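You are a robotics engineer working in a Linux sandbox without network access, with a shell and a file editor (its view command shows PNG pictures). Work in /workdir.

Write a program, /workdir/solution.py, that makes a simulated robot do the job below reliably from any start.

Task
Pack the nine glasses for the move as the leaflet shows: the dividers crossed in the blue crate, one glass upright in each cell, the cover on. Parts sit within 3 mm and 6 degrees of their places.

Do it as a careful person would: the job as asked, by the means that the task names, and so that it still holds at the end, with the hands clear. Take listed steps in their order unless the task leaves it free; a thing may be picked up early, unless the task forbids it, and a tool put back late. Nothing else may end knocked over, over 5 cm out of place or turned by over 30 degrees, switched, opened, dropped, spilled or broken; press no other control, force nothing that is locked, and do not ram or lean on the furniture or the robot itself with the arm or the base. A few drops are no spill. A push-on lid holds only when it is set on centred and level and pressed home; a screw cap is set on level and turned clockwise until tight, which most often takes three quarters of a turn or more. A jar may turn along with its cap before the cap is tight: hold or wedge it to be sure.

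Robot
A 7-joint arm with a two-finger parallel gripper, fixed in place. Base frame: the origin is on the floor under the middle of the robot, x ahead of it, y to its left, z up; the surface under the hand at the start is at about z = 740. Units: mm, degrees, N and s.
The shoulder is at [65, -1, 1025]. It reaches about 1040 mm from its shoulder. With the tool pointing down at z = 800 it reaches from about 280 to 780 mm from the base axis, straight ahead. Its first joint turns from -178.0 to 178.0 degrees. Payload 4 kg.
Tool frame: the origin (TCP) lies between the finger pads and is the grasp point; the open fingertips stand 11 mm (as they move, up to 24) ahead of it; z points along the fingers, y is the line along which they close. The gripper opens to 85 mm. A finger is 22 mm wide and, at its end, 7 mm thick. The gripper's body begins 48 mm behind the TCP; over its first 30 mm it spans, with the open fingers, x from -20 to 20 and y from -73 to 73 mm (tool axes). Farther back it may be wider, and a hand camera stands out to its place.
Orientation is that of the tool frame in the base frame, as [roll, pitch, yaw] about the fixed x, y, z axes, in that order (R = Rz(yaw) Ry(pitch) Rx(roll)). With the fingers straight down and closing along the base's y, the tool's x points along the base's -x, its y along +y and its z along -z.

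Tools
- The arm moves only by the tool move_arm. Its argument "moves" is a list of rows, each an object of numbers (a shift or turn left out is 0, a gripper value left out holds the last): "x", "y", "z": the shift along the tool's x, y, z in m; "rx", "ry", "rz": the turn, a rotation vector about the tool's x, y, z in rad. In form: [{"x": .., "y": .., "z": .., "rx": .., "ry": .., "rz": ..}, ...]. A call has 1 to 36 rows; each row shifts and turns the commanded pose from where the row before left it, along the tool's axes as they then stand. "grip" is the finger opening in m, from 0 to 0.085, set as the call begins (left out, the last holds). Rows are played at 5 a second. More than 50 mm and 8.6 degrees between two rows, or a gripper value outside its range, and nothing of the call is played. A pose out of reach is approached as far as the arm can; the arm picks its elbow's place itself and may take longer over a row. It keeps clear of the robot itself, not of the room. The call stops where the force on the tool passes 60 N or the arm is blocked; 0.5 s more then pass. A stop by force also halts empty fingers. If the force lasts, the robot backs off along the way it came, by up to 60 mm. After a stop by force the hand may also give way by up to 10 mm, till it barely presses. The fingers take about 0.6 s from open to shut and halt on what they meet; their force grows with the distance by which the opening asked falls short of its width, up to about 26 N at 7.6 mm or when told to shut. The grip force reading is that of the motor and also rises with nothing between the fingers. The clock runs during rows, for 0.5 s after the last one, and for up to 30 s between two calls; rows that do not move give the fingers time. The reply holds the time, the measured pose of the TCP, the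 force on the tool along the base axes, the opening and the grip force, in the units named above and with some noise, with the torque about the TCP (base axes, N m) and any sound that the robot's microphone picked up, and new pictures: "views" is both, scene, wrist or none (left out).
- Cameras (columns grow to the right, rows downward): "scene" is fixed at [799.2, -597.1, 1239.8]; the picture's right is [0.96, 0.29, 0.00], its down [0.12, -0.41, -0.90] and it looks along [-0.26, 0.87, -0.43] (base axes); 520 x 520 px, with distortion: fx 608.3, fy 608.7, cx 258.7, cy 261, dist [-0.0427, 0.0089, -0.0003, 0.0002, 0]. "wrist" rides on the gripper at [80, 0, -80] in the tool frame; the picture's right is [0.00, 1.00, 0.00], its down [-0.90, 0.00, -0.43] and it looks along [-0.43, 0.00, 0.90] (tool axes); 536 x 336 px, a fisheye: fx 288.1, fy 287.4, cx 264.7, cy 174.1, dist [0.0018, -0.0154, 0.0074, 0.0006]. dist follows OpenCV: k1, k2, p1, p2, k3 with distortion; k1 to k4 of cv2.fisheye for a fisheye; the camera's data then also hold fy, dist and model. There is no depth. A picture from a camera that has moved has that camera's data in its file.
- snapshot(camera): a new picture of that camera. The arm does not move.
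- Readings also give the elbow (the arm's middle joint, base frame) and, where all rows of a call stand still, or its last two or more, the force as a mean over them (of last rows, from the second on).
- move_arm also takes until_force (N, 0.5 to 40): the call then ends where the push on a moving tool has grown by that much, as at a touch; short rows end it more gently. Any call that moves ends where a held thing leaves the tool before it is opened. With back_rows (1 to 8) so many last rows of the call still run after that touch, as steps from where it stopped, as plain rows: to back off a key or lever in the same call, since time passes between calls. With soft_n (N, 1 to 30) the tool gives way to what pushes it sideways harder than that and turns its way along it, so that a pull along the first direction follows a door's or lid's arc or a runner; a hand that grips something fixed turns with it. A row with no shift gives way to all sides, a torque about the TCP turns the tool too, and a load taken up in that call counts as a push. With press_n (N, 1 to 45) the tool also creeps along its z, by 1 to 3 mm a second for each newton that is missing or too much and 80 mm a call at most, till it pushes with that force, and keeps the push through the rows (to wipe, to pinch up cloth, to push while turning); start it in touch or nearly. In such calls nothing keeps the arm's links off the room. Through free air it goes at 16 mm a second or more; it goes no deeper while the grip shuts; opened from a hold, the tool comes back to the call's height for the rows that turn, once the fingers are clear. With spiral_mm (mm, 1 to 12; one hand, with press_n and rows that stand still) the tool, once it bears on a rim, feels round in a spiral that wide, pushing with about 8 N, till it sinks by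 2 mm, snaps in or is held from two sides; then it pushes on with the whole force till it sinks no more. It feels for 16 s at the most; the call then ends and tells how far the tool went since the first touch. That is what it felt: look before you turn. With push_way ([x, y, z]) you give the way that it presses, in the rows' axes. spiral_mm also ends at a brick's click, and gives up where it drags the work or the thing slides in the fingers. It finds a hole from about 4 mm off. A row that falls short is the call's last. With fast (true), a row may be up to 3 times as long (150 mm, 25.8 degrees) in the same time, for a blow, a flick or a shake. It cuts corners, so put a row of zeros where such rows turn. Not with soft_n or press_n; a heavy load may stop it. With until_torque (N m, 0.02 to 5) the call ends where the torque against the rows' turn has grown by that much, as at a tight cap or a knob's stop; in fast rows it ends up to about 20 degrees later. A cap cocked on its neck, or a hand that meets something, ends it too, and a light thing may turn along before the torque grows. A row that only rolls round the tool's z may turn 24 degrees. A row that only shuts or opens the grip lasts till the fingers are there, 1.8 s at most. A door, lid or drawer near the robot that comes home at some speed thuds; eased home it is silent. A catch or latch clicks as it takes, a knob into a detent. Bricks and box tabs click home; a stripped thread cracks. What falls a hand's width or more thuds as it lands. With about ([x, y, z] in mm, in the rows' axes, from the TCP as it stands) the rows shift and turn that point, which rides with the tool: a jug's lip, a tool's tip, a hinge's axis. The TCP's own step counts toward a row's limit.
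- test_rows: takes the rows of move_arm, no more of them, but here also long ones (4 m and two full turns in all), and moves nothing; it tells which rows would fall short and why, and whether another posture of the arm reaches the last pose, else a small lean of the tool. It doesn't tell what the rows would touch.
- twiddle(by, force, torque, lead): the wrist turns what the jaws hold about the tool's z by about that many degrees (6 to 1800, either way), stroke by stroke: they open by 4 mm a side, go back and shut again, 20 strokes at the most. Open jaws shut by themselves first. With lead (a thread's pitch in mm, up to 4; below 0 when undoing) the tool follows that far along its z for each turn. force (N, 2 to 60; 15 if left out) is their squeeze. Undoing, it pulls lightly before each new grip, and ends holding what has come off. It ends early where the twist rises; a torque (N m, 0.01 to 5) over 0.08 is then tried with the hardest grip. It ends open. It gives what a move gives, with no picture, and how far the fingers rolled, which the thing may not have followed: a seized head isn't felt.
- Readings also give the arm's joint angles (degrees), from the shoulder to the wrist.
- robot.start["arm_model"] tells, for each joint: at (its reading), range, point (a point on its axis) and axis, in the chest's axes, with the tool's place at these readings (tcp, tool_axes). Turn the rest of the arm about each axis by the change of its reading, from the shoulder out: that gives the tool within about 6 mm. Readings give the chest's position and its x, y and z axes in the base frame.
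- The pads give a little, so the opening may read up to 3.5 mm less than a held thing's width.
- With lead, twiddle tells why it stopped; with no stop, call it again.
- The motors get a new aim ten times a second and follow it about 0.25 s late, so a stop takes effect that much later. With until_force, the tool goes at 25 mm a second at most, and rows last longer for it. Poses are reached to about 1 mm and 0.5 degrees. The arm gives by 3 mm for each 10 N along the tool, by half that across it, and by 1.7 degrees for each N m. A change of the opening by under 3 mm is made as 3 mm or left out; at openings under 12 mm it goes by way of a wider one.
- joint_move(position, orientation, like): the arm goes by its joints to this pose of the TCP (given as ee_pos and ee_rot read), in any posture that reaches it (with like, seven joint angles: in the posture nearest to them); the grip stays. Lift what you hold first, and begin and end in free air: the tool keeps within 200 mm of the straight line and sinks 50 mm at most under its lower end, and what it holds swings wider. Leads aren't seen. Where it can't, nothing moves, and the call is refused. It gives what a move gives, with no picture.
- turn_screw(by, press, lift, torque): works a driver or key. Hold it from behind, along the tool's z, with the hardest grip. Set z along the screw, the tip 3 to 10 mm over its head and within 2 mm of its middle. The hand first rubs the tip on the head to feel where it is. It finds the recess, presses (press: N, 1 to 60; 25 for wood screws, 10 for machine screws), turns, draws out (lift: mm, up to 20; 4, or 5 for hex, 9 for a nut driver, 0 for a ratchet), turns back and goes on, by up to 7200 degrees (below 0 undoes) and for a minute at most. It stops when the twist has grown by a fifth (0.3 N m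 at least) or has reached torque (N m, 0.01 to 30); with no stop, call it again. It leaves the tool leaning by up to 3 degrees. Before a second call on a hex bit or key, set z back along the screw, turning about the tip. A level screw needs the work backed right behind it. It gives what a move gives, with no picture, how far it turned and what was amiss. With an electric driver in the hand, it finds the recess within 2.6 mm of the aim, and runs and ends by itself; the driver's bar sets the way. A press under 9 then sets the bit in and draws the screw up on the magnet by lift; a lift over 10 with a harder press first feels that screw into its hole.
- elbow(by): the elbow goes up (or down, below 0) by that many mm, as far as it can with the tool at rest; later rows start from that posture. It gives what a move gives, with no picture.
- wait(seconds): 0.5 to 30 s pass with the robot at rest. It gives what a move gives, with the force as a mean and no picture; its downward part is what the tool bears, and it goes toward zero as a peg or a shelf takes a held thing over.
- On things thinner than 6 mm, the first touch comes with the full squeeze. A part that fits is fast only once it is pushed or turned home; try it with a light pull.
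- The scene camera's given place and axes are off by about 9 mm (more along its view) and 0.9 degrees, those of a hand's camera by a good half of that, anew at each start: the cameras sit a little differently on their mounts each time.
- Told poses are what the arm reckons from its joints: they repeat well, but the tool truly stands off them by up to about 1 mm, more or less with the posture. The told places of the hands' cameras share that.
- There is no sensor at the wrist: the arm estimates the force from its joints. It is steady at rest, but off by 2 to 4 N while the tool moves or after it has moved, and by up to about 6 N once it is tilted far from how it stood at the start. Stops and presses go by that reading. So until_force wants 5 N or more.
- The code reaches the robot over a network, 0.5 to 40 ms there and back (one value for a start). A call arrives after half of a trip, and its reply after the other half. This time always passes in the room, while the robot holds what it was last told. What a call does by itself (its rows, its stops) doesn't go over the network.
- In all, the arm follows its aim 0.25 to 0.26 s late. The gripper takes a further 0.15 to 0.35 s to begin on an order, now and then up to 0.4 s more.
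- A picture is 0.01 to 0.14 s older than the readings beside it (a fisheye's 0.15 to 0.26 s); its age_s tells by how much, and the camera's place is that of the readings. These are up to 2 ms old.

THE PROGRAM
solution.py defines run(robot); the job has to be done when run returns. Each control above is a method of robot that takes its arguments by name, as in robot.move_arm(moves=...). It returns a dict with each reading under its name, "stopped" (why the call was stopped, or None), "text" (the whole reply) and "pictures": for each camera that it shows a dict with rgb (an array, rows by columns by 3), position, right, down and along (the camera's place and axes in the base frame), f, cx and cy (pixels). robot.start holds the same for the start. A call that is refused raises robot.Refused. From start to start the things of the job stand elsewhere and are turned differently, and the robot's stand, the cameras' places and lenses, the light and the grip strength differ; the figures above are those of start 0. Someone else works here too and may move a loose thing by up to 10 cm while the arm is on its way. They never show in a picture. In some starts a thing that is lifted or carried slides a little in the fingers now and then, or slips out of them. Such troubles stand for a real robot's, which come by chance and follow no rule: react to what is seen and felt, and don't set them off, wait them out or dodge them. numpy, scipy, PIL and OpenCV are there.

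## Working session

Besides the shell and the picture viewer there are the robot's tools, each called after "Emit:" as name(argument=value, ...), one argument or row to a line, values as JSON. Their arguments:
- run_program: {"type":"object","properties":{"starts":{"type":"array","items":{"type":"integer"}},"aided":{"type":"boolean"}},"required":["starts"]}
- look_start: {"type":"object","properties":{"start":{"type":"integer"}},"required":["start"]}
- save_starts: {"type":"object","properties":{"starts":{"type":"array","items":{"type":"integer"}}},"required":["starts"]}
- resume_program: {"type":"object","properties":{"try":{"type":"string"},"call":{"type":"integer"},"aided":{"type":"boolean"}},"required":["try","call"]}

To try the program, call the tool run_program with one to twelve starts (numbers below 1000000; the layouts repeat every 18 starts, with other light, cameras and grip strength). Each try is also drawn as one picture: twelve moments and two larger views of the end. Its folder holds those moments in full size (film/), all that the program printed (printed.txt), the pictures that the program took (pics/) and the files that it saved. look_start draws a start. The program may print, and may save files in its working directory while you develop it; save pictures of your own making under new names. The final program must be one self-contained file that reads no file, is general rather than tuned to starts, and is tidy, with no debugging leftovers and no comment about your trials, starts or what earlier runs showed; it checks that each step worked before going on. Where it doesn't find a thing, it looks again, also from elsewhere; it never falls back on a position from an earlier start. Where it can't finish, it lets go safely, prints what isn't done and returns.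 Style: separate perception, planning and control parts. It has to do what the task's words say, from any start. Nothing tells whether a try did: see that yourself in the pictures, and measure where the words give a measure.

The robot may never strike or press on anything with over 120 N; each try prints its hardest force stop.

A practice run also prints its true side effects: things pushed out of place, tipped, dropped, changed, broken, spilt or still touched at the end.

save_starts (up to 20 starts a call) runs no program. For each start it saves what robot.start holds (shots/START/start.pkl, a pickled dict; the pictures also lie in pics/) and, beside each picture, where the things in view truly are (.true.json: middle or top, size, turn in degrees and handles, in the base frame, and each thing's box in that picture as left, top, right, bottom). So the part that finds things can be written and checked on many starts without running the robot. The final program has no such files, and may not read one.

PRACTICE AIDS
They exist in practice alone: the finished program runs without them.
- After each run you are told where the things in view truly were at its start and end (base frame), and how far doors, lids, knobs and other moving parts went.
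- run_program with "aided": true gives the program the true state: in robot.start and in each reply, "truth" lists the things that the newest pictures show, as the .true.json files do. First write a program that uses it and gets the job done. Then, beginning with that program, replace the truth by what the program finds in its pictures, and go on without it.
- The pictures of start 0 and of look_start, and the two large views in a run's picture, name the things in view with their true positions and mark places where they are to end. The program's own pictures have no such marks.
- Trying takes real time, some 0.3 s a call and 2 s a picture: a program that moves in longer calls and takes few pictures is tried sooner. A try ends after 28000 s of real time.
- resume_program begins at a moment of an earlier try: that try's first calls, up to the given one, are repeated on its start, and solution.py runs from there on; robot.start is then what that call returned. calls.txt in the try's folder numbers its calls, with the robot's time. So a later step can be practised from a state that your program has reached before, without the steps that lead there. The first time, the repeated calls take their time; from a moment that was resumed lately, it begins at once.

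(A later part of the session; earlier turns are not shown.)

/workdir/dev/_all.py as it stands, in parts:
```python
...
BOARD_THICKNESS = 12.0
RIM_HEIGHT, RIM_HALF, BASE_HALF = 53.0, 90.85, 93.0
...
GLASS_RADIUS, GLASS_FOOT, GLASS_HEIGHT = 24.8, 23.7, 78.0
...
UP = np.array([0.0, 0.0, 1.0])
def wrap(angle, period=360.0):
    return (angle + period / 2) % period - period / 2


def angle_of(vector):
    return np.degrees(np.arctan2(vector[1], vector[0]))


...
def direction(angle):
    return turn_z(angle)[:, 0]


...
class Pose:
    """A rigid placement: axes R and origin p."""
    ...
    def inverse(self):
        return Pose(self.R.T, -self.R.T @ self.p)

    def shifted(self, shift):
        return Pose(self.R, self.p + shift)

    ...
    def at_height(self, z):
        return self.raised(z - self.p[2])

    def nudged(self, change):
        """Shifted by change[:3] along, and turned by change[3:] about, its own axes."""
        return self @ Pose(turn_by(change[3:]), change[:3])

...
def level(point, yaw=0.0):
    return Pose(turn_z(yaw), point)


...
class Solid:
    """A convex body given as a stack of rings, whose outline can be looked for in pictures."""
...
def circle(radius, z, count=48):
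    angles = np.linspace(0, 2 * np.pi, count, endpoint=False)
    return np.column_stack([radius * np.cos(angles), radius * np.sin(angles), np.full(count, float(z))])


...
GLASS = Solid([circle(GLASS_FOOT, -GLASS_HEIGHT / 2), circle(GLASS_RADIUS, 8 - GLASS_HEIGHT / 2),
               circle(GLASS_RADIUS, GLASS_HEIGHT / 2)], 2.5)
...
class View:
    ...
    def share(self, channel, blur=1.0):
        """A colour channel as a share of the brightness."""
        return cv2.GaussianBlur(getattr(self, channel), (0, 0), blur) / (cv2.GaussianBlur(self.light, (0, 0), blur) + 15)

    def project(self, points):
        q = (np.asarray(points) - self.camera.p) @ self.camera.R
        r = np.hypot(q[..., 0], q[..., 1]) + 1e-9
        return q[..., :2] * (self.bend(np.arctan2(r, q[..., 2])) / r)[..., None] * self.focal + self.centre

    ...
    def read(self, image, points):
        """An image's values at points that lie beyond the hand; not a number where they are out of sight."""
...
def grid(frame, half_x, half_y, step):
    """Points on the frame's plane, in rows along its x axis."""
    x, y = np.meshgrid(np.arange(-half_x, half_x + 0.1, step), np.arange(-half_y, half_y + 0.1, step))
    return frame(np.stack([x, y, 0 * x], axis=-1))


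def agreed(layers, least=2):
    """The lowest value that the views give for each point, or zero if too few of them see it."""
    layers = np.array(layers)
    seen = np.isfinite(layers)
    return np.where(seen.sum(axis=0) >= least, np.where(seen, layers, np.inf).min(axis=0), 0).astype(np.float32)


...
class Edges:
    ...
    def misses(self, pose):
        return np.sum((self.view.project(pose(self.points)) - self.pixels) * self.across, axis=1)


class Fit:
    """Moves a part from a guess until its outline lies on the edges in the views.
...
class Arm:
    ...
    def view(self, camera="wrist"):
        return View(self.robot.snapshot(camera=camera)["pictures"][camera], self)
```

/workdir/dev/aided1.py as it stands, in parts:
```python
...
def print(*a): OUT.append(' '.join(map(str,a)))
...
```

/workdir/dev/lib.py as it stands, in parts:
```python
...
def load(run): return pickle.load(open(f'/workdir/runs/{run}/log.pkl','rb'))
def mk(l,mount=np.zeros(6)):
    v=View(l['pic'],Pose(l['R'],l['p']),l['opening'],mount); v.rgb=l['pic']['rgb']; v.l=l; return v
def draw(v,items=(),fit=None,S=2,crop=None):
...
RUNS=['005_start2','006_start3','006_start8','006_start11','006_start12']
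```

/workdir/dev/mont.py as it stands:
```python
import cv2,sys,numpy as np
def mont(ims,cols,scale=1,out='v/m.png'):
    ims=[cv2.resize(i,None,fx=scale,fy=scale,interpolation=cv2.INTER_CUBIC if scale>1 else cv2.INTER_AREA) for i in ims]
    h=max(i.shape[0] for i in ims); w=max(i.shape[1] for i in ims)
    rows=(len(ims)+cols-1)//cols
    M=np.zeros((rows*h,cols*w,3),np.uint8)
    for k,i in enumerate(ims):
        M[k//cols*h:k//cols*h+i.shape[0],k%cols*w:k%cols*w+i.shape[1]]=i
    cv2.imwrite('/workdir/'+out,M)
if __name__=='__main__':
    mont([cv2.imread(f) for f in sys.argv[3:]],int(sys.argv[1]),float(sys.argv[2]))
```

View /workdir/v/m.png

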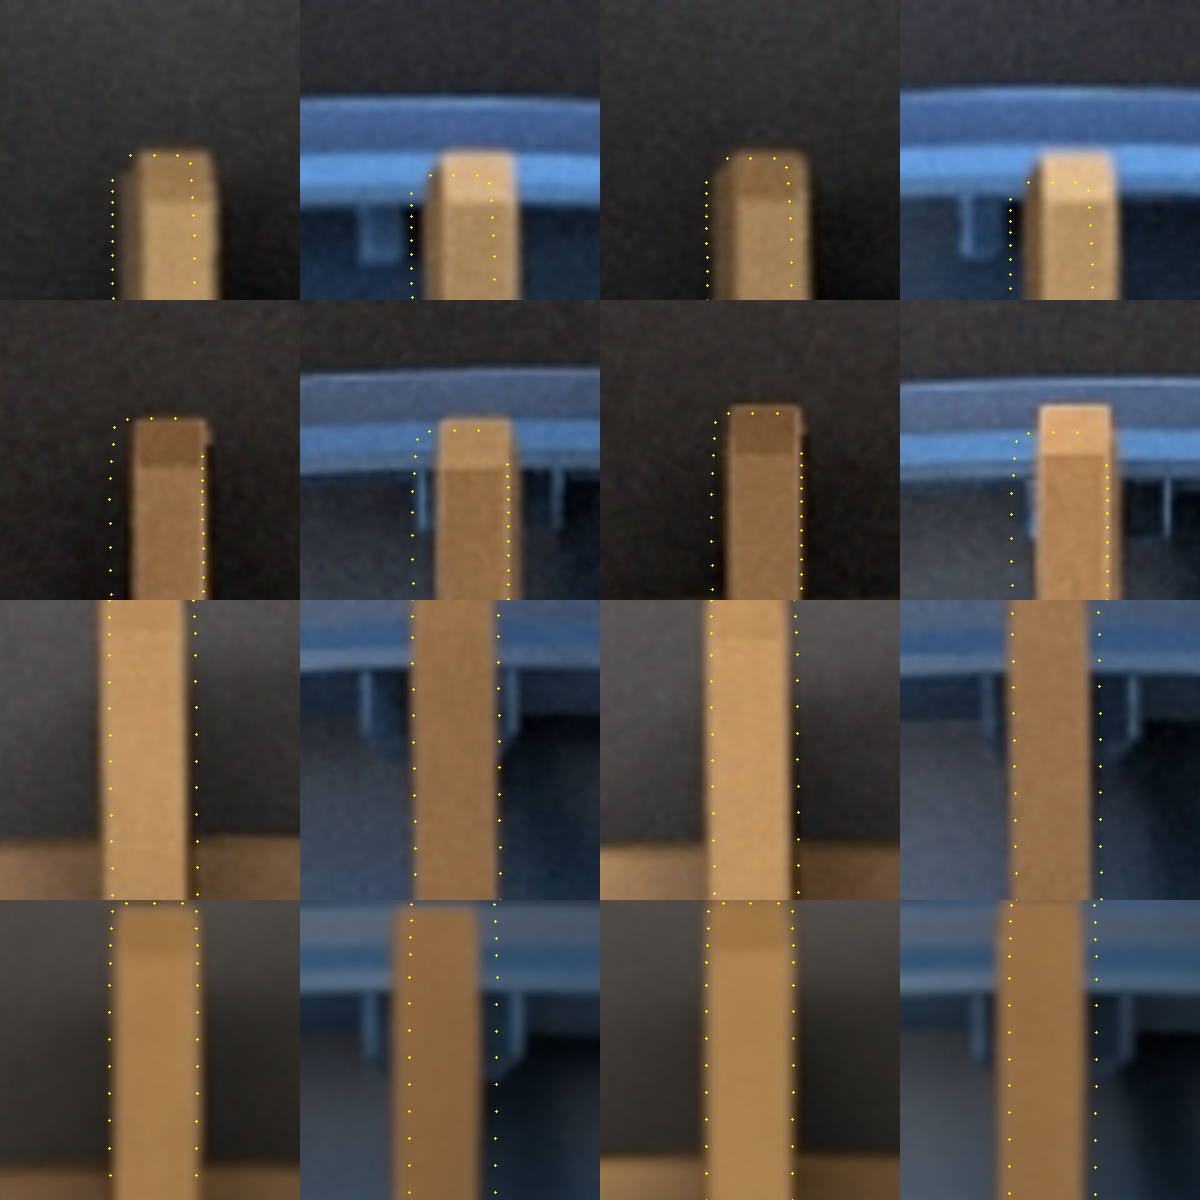

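```bash
cd /workdir/dev; cat > t_seat.py <<'E'
from lib import *
for r in ['006_start3']:
    L=load(r)
    for l in L[:34]:
        if l['pic']['model']!='fisheye': continue
        v=mk(l); h=v.tool.inverse()@v.told
        print(l['tag'].ljust(12),h.p,Rotation.from_matrix(h.R).as_euler('zyx',degrees=True),l['pic'].get('age_s'), Rotation.from_matrix(l['R']).as_euler('xyz',degrees=True))
print([k for k in L[0]['pic']])
E
python t_seat.py; sed -n 1,3p ../runs/006_start3/calls.txt; grep -n "" ../runs/006_start3/calls.txt | sed -n 38,52p | cut -c1-260
```

```text
crate        [ 75.72   0.74 -79.77] [ 89.86 -25.57  -0.08] 0.233 [179.8 -25.   19.3]
crate        [ 75.49  -0.63 -79.44] [ 89.98 -25.48   0.13] 0.241 [180.  -25.5 139.2]
crate        [ 75.87   0.01 -79.2 ] [ 89.92 -25.54  -0.03] 0.225 [179.7   0.   79.6]
crate        [ 75.55   0.92 -79.99] [ 89.88 -25.53  -0.02] 0.223 [179.9 -24.8  19.4]
crate        [ 75.73   0.86 -79.79] [ 89.9  -25.54  -0.06] 0.23 [180.  -25.3  19.4]
crate        [ 77.33   0.64 -79.33] [ 89.94 -25.44  -0.15] 0.238 [179.9   0.1 -40.7]
crate        [ 76.89   0.05 -78.91] [ 89.92 -25.42  -0.06] 0.222 [ 179.9  -25.3 -100.6]
rack         [ 74.94   0.23 -79.94] [ 89.92 -25.56   0.03] 0.241 [179.9 -25.3  44.8]
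rack         [ 75.28   0.28 -79.72] [ 89.95 -25.55   0.02] 0.238 [-179.9  -24.9   45.1]
survey       [ 75.4   -0.11 -79.31] [ 89.92 -25.58   0.02] 0.246 [180.  -15.3  90.1]
survey       [ 75.43  -0.46 -79.57] [ 89.95 -25.58   0.01] 0.243 [179.9 -14.8  90. ]
survey       [ 75.5   -0.26 -79.45] [ 89.96 -25.58   0.03] 0.25 [179.9 -14.8  90. ]
survey       [ 75.58  -0.16 -79.58] [ 89.9  -25.61   0.01] 0.224 [-179.8  -15.3   89.8]
survey       [ 75.43  -0.1  -79.69] [ 89.96 -25.61   0.01] 0.222 [-179.8  -14.9   90.3]
div_over     [ 76.23   0.44 -79.43] [ 89.92 -25.55  -0.08] 0.24 [180.    0.1  44.8]
div_gripped  [ 76.22   0.72 -79.3 ] [ 89.86 -25.59  -0.06] 0.246 [179.9  -0.3  44.8]
div_hover    [ 77.28   0.64 -79.37] [ 89.94 -25.52  -0.1 ] 0.249 [-179.7   -0.4  -44.9]
div_done     [ 77.44   0.63 -79.21] [ 89.96 -25.44  -0.16] 0.231 [179.9   0.3 -45. ]
div_over     [ 76.02   0.22 -79.13] [ 89.86 -25.59  -0.11] 0.228 [179.9   0.1  44.9]
div_gripped  [ 76.43   0.35 -79.4 ] [ 89.91 -25.6   -0.03] 0.222 [179.9  -0.3  45. ]
div_hover    [ 77.64   0.73 -79.06] [ 89.98 -25.46  -0.1 ] 0.248 [-180.    -0.1  -45.3]
div_done     [ 77.42   0.48 -79.16] [ 89.95 -25.47  -0.16] 0.243 [179.9  -0.1 -44.8]
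div_over     [ 76.23   0.47 -79.2 ] [ 89.93 -25.59  -0.07] 0.251 [180.    0.   44.5]
div_gripped  [ 76.23   0.28 -79.2 ] [ 89.88 -25.58  -0.04] 0.224 [180.   0.  45.]
div_hover    [ 76.29   0.35 -79.67] [ 89.87 -25.63  -0.05] 0.226 [-179.9   -0.1   45.1]
div_done     [ 76.29   0.48 -79.27] [ 89.93 -25.55  -0.07] 0.22 [-179.9   -0.1   45.2]
div_over     [ 76.37   0.29 -79.23] [ 89.89 -25.62  -0.07] 0.228 [179.8   0.1  44.8]
div_gripped  [ 76.51   0.29 -79.23] [ 89.87 -25.64  -0.06] 0.224 [179.9   0.1  44.9]
lost         [ 76.51   0.68 -79.3 ] [ 89.97 -25.62   0.03] 0.22 [180.    0.   45.4]
glass_over   [ 76.85   1.04 -78.97] [ 89.94 -25.56  -0.05] 0.224 [-179.9   -0.1    2.3]
glass_gripped [ 76.68   0.66 -79.3 ] [ 89.92 -25.52  -0.14] 0.229 [179.9  -0.3   2.8]
glass_hover  [ 76.66   0.76 -79.24] [ 89.92 -25.54  -0.12] 0.245 [-179.8    0.1    0.1]
['position', 'right', 'down', 'along', 'f', 'cx', 'cy', 'fy', 'dist', 'model', 'age_s', 'rgb']
1 7.1 s move_arm
2 7.2 s snapshot
3 12.1 s move_arm
38:38 63.9 s move_arm
39:39 63.9 s snapshot
40:40 66.2 s move_arm
41:41 70.1 s move_arm
42:42 71.2 s move_arm
43:43 72.4 s move_arm
44:44 73.5 s move_arm
45:45 73.5 s snapshot
46:46 76.0 s move_arm
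47:47 77.1 s move_arm
48:48 78.0 s move_arm
49:49 79.5 s move_arm
50:50 79.6 s snapshot
51:51 83.7 s move_arm
52:52 83.7 s snapshot
```

```bash
cd /workdir/dev
cat > t_green.py <<'E'
from lib import *
cal=pickle.load(open('cal.pkl','rb')); ims=[]
for r in RUNS:
    L=load(r); m,R,p=cal[r]
    for l in [l for l in L if l['tag']=='survey'][1::3]:
        v=mk(l,m); s=v.share('green')
        ims+= [v.rgb[...,::-1],cv2.applyColorMap(np.clip(s/0.4*255,0,255).astype(np.uint8),cv2.COLORMAP_TURBO)]
mont(ims,4,.75)
E
python t_green.py
```

```text
(no output)
```

View /workdir/v/m.png

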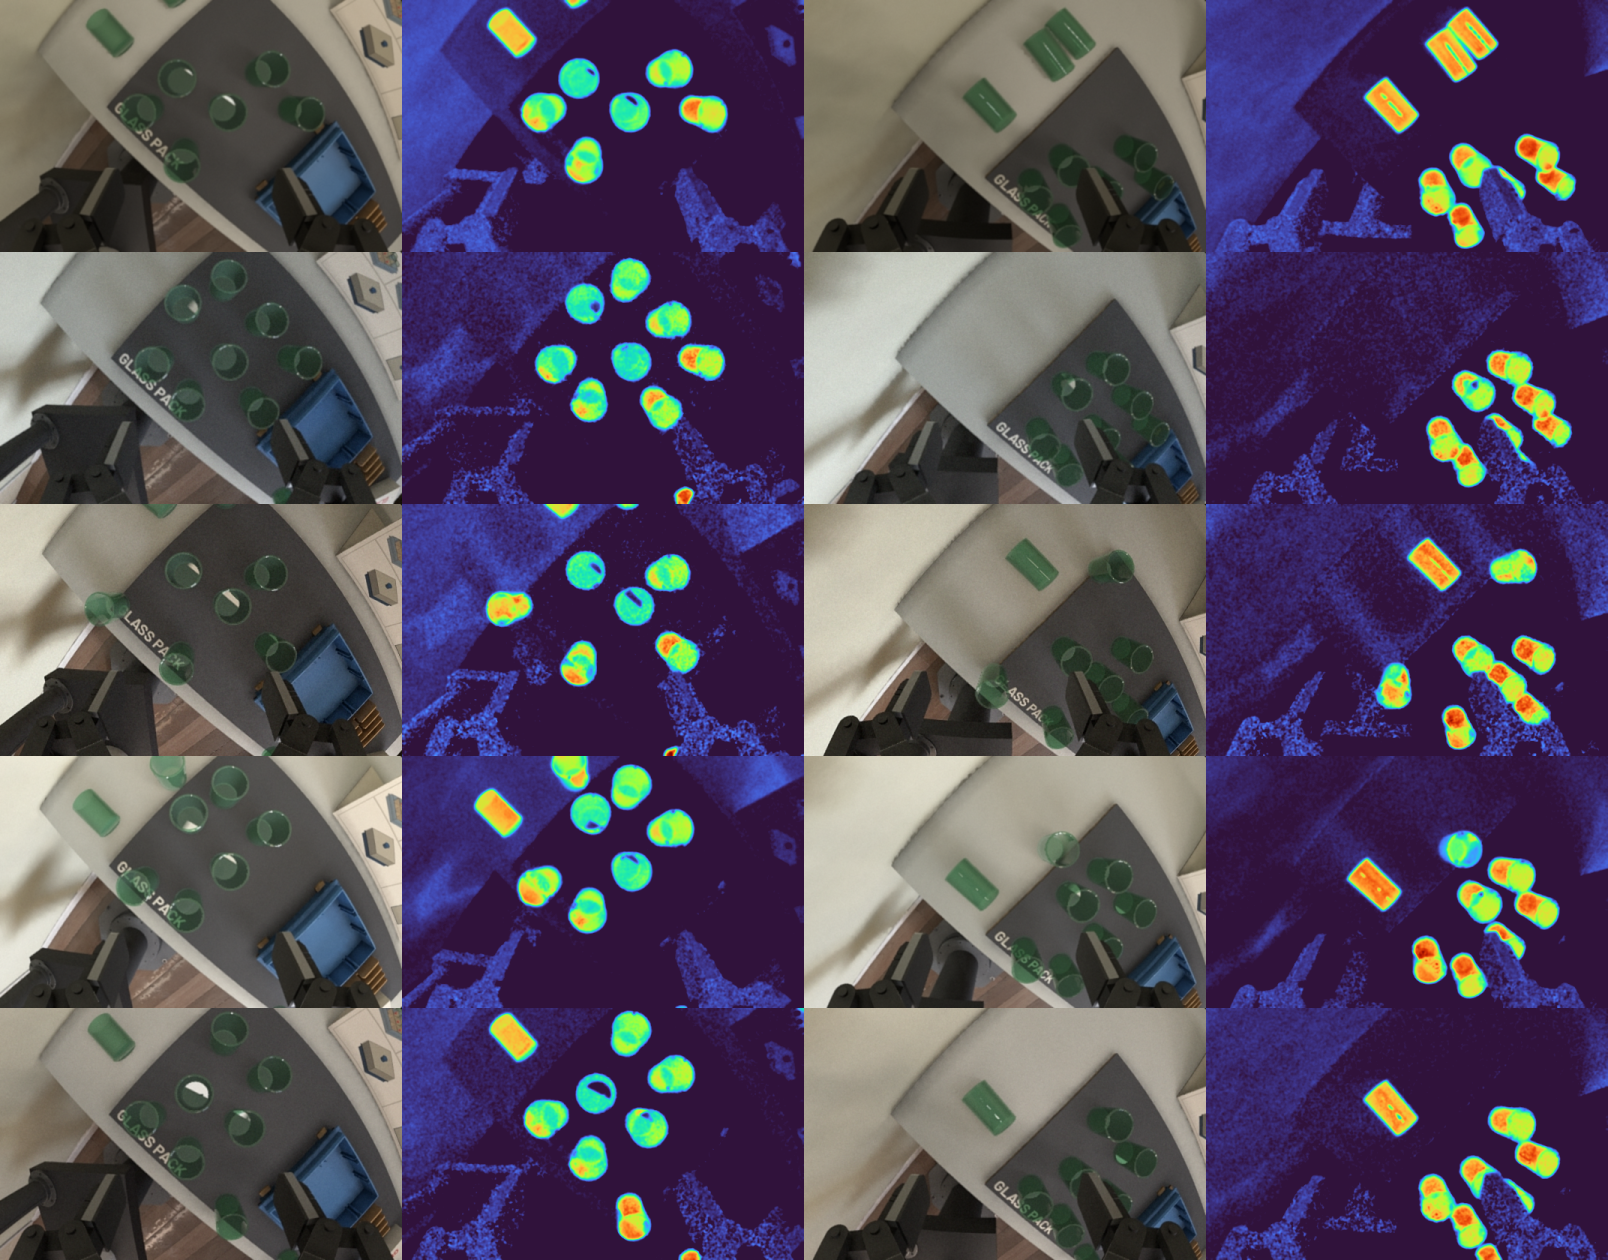

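```bash
cd /workdir/dev; cat > parts/glasses.py <<'E'
# --------------------------------------------------------------------------------------
# Perception: the glasses
# --------------------------------------------------------------------------------------

def lying_pose(point, angle):
    """A glass on its side with its mouth towards the angle; its x axis points up."""
    return Pose(np.column_stack([UP, np.cross(direction(angle), UP), direction(angle)]), point)


def stands(glass):
    return abs(glass.R[2, 2]) > 0.7


def fit_glass(views, guess, board, slack, reaches):
    """Fits a glass that rests on the board or on the table beside it."""
    rise = GLASS_HEIGHT / 2 if stands(guess) else GLASS_RADIUS
    fits = [Fit(views, [(GLASS, "green")], guess.at_height(floor + rise),
                (slack, slack, 0, 0, 0, 0) if stands(guess) else (0, slack, slack, slack, 0, 0), reaches)
            for floor in (board, board - BOARD_THICKNESS)]
    return max(fits, key=lambda fit: fit.match)


def find_glasses(views, crate):
    """The glasses outside the crate, standing or lying, from the space that is green in all views."""
    board, step = crate.p[2] - RIM_HEIGHT, 3.0
    points = grid(crate.at_height(board), 690, 300, step)
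    outside = np.abs(crate.inverse()(points)[..., :2]).max(axis=-1) > RIM_HALF
    masks = [ndimage.binary_fill_holes(view.share("green") > 0.075).astype(np.float32) for view in views]
    low, middle, high = (outside * agreed([view.read(mask, points + rise * UP) for view, mask in zip(views, masks)])
                         for rise in (18, 40, 62))
    x, y = np.meshgrid(*[np.arange(-15, 16) * step] * 2)
    shapes = [(np.minimum(low, np.minimum(middle, high)), np.hypot(x, y) < 23, None)]
    for angle in range(0, 180, 10):
        c, s, _ = direction(angle)
        shapes.append((low, (np.abs(x * c + y * s) < 39) & (np.abs(y * c - x * s) < 24), crate.yaw + angle))
    scores = np.array([cv2.filter2D(image, -1, shape / shape.sum()) for image, shape, _ in shapes])
    scores[0] += 0.2 * (scores[0] > 0.7)
    found = []
    for _ in range(30):
        kind, row, column = np.unravel_index(scores.argmax(), scores.shape)
        if scores[kind, row, column] < 0.7:
            break
        point, angle = points[row, column], shapes[kind][2]
        fit = fit_glass(views, level(point) if angle is None else lying_pose(point, angle), board, 8, (6, 3, 2))
        if fit.match > 0.5 and all(np.linalg.norm(fit.pose.p - other.p) > 42 for other in found):
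            found.append(fit.pose)
            scores[:, np.linalg.norm((points - fit.pose.p)[..., :2], axis=-1) < 42] = 0
        near = np.linalg.norm(points - point, axis=-1) < 12
        scores[slice(1) if angle is None else slice(1, None), near] = 0
    return found
E
cat > t_gfind.py <<'E'
from lib import *
import time, lib
cal=pickle.load(open('cal.pkl','rb')); ims=[]
fg=lib.fit_glass
def spy(*a):
    f=fg(*a); print('      try',f.pose.p,stands(f.pose),round(f.match,2)); return f
if len(sys.argv)>1: lib.fit_glass=spy
for r in RUNS:
    L=load(r); m,R,p=cal[r]; C=Pose(R,p); print(r)
    ls=[l for l in L if l['tag'] in('survey','rack')]+[L[0]]
    vs=[mk(l,m) for l in ls]
    T={tuple(t['centre']):t for l in ls for t in l['truth'] if 'juice' in t['name']}
    t=time.time(); gs=find_glasses(vs,C); print(len(gs),len(T),time.time()-t)
    for g in gs:
        t=min(T.values(),key=lambda t:np.linalg.norm(t['centre']-g.p)); f=Fit(vs,[(GLASS,'green')],g,(1,1,1,0,0,0),(2,))
        print('  ',C.inverse()(g.p)[:2],g.p-t['centre'],stands(g),t['tilt'],round(f.match,2),'' if stands(g) else round(wrap(angle_of(g.R[:,2])-t['yaw']-90,180),1))
E
python t_gfind.py
```

```text
005_start2
9 9 5.1783342361450195
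   [-251.14  -30.82] [ 0.39 -0.01 -0.39] True 0 0.72 
   [-329.13  -46.38] [ 1.14 -0.03 -0.39] True 0 0.61 
   [-251.13   53.78] [ 1.07  0.95 -0.39] True 0 0.68 
   [-243.45 -125.16] [ 1.29  0.69 -0.39] True 0 0.72 
   [-167.32   53.5 ] [ 1.28  0.62 -0.39] True 0 0.63 
   [-334.73 -114.24] [ 1.29 -0.17 -0.39] True 0 0.69 
   [-476.75  -70.63] [0.39 0.91 0.41] False 89 0.72 1.0
   [-467.9    56.95] [1.66 2.11 0.41] False 89 0.62 0.1
   [-469.2   111.51] [2.23 2.69 0.41] False 89 0.56 -1.4
006_start3
8 9 2.9831886291503906
   [-162.99  -47.73] [-0.16 -0.32 -0.82] True 0 0.63 
   [-252.06  -31.3 ] [-0.5  -0.7  -0.82] True 0 0.79 
   [-354.18  -17.99] [-0.26 -1.05 -0.82] True 0 0.73 
   [-325.87 -107.9 ] [ 0.14 -0.63 -0.82] True 0 0.71 
   [-167.9    53.19] [-0.25 -0.51 -0.82] True 0 0.65 
   [-251.92   53.26] [ 0.42 -1.02 -0.82] True 0 0.64 
   [-335.73   53.1 ] [ 0.07 -0.86 -0.82] True 0 0.72 
   [-251.95 -114.91] [-0.56 -0.87 -0.82] True 0 0.67 
006_start8
8 9 3.0577340126037598
   [-254.41  -17.38] [-0.9  -0.55 -1.56] True 0 0.76 
   [-387.37 -152.2 ] [-0.24 -1.35 -1.56] True 0 0.79 
   [-390.21  116.98] [-0.41 -0.52 -1.56] True 0 0.81 
   [-246.9  -135.25] [-0.71 -0.41 -1.56] True 0 0.83 
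   [-151.48  -15.34] [-0.49 -0.7  -1.56] True 0 0.66 
   [-335.22  -30.13] [-0.18 -0.6  -1.56] True 0 0.75 
   [-251.6    54.02] [-0.55  0.08 -1.56] True 0 0.75 
   [-479.     30.67] [-1.22 -0.08 -0.76] False 90 0.77 1.3
006_start11
9 9 3.2684860229492188
   [-251.6  -31.3] [ 0.23  0.01 -0.9 ] True 0 0.72 
   [-344.8   -14.71] [ 0.03  0.63 -0.9 ] True 0 0.69 
   [-251.97 -114.95] [-0.17  0.1  -0.9 ] True 0 0.73 
   [-335.39   52.92] [ 0.51 -0.19 -0.9 ] True 0 0.69 
   [-251.82   53.05] [-0.29 -0.17 -0.9 ] True 0 0.74 
   [-328.14 -139.  ] [-0.04 -0.06 -0.9 ] True 0 0.77 
   [-421.06   17.95] [ 0.18 -0.36 -0.9 ] True 0 0.67 
   [-473.42 -116.  ] [-0.54 -0.08 -0.1 ] False 89 0.75 -8.1
   [  75.88 -165.89] [ 0.71 -0.69 -0.9 ] True 0 0.79 
006_start12
9 9 3.065981864929199
   [  74.75 -143.79] [-0.05  0.7  -0.47] True 0 0.87 
   [-307.08  -41.55] [-0.03  0.83 -0.47] True 0 0.71 
   [-335.09   53.57] [ 0.36  0.93 -0.47] True 0 0.78 
   [-226.1   -25.87] [ 0.36  0.71 -0.47] True 0 0.77 
   [-251.52   53.44] [ 0.41  0.79 -0.47] True 0 0.72 
   [-130.37 -141.91] [ 0.12  0.96 -0.47] True 0 0.8 
   [-334.81 -114.45] [ 0.85  0.83 -0.47] True 0 0.74 
   [-251.48 -114.61] [-0.29  0.84 -0.47] True 0 0.78 
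   [-480.84  -66.56] [0.34 0.9  0.33] False 89 0.74 27.4
```

```bash
cd /workdir/dev; cat > t_gclose.py <<'E'
from lib import *
cal=pickle.load(open('cal.pkl','rb')); ims=[]
for r,tags in (('005_start2',('glass_over','glass_hover','glass_done')),('006_start11',('glass_over','glass_hover','glass_done')),('006_start12',('lying_over','lying','tilt_over'))):
    L=load(r); m,R,p=cal[r]; C=Pose(R,p)
    for tag in tags:
        l=[l for l in L if l['tag']==tag]; l=l[min(4,len(l)-1)]; v=mk(l,m)
        ts=[t for t in l['truth'] if 'juice' in t['name']]
        t=min(ts,key=lambda t:np.linalg.norm((t['centre']-v.tool.p)[:2])+1000*(t['tilt']<45)*('lying' in tag or 'tilt' in tag))
        g=level(t['centre']) if t['tilt']<45 else lying_pose(t['centre'],135)
        f=Fit([v],[(GLASS,'green')],g,(4,4,0,0,0,0) if stands(g) else (0,4,4,10,0,0),(8,4,2)); print(r,tag,f.pose.p-t['centre'],f.match,angle_of(f.pose.R[:,2]))
        ims.append(draw(v,[(GLASS,f.pose)],f.edges,2,(135,30,395,290)))
mont(ims,3,1)
E
python t_gclose.py
```

```text
005_start2 glass_over [0.98 0.26 0.  ] 0.5673076923076923 0.0
005_start2 glass_hover [0.43 0.55 0.  ] 0.3023255813953488 0.0
005_start2 glass_done [1.71 0.86 0.  ] 0.3695652173913043 0.0
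006_start11 glass_over [ 0.53 -0.61  0.  ] 0.6057692307692307 0.0
006_start11 glass_hover [-0.82 -0.21  0.  ] 0.45714285714285713 0.0
006_start11 glass_done [ 1.18 -0.21  0.  ] 0.3592233009708738 0.0
006_start12 lying_over [1.1  1.12 0.  ] 0.5471698113207547 131.88251571150477
006_start12 lying [-1.08  0.22  0.  ] 0.5454545454545454 128.78749154836197
006_start12 tilt_over [ 0.57 -1.17  0.  ] 0.5188679245283019 136.4504320104026
```

View /workdir/v/m.png

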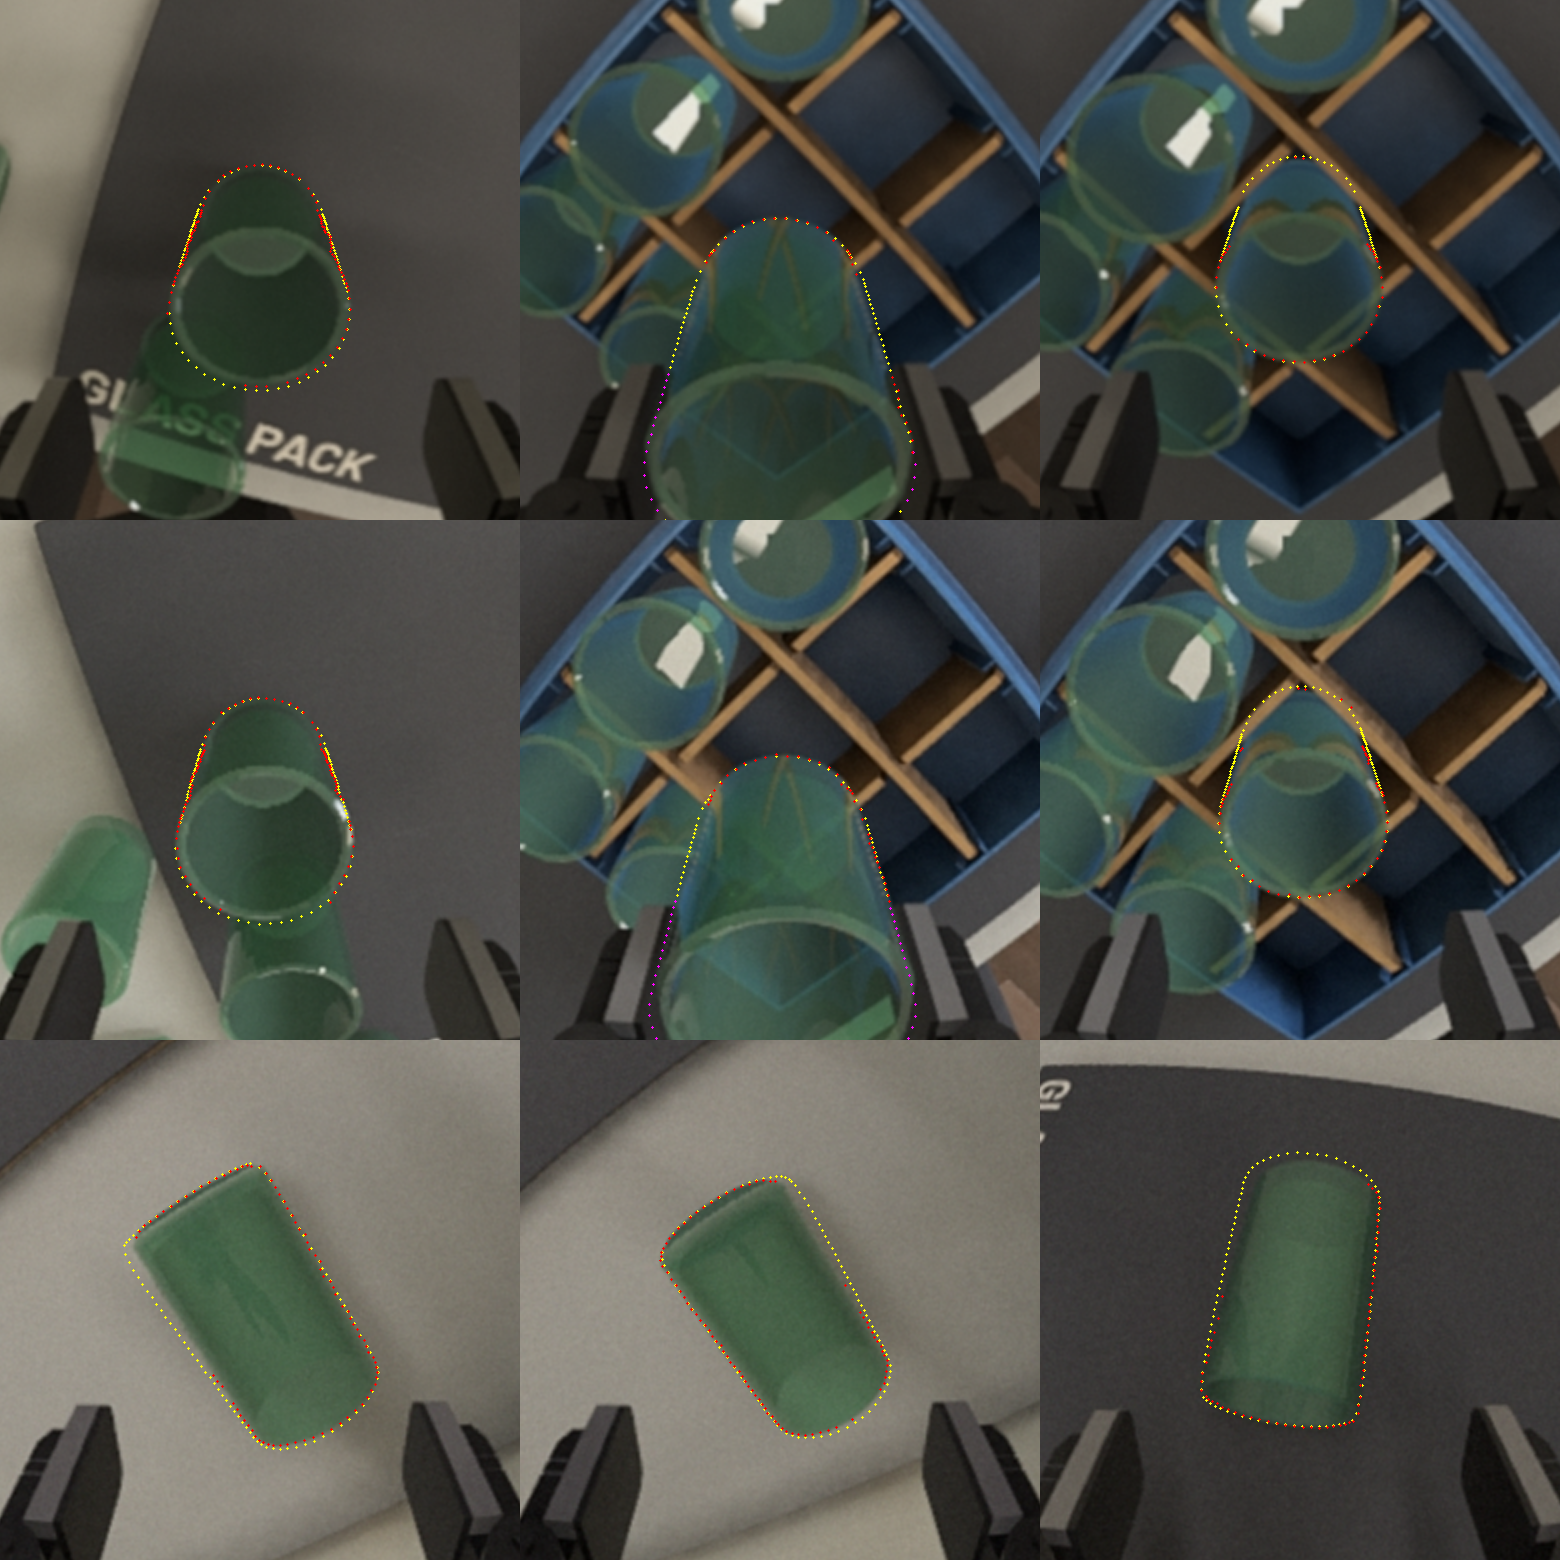

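```bash
cd /workdir/dev; cat > t_gdims.py <<'E'
from lib import *
cal=pickle.load(open('cal.pkl','rb'))
def solid(d): return Solid([circle(d[0],-d[2]/2),circle(d[1],d[2]/2)],2.5)
for kinds in (('glass_over',),('lying_over','lying','tilt_over'),('survey',)):
  obs=[]
  for r in ('005_start2','006_start11','006_start12'):
    L=load(r); m,R,p=cal[r]; C=Pose(R,p); board=p[2]-52.4
    for l in [l for l in L if l['tag'] in kinds]:
        v=mk(l,m); ts=[t for t in l['truth'] if 'juice' in t['name']]
        t=min(ts,key=lambda t:np.linalg.norm((t['centre']-v.tool.p)[:2])+1000*((t['tilt']<45)!=(kinds[0][0]!='l')))
        g=level(t['centre']) if t['tilt']<45 else lying_pose(t['centre'],135 if l['tag']!='tilt_over' else -45)
        if t['tilt']>45: g=g.nudged(np.array([0,0,0,0,1,0.]))
        obs.append([v,g])
  d=np.array([22.8,24.3,78.])
  for reach in (8,5,3,3):
    S=solid(d); E=[]
    for o in obs:
        f=Fit([o[0]],[(S,'green')],o[1],(4,4,0,0,0,0) if stands(o[1]) else (0,4,4,10,0,0),(reach,reach)); o[1]=f.pose; E.append(f.edges[0]); 
    def res(x):
        out=[]
        for k,(e,o) in enumerate(zip(E,obs)):
            P=e.points.copy(); s=P[:,2]/d[2]+.5; P[:,:2]*=((x[0]*(1-s)+x[1]*s)/(d[0]*(1-s)+d[1]*s))[:,None]; P[:,2]=s*x[2]-d[2]/2
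            y=x[3+2*k:5+2*k]; pose=o[1].shifted(np.r_[y,0])
            out.append(((e.view.project(pose(P))-e.pixels)*e.across).sum(1))
        return np.r_[np.concatenate(out),x[3:]*.05,(x[2]-78)*3]
    f=least_squares(res,np.r_[d,np.zeros(2*len(obs))],loss='soft_l1',f_scale=.7,max_nfev=10); d=f.x[:3]
    print(kinds,reach,d,np.median(abs(f.fun)),np.mean([np.sum(abs(e.misses(o[1]))<1.2)/e.expected for e,o in zip(E,obs)]))
E
python t_gdims.py
```

```text
('glass_over',) 8 [23.01 24.54 77.57] 0.2530479686331044 0.9434319042292445
('glass_over',) 5 [23.01 24.54 77.41] 0.24973282577369352 0.9502056617534268
('glass_over',) 3 [23.   24.54 77.37] 0.24526578363273965 0.9536987743664375
('glass_over',) 3 [23.   24.53 77.36] 0.24614054555735243 0.9532315141065085
('lying_over', 'lying', 'tilt_over') 8 [22.64 24.17 76.54] 0.21429785975589105 0.8739523206159019
('lying_over', 'lying', 'tilt_over') 5 [22.66 24.17 76.54] 0.21354894170815328 0.9786961952013304
('lying_over', 'lying', 'tilt_over') 3 [22.65 24.17 76.54] 0.21338634317080285 0.978222962429961
('lying_over', 'lying', 'tilt_over') 3 [22.65 24.17 76.54] 0.21334627761708308 0.978222962429961
('survey',) 8 [22.5  24.83 78.7 ] 0.24226838291022684 0.9466583359366864
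('survey',) 5 [22.49 24.84 78.9 ] 0.2480108220875033 0.9556887915040624
('survey',) 3 [22.51 24.85 78.89] 0.2450671419545598 0.9576199671787908
('survey',) 3 [22.51 24.85 78.9 ] 0.24482470175640708 0.956862391421215
```

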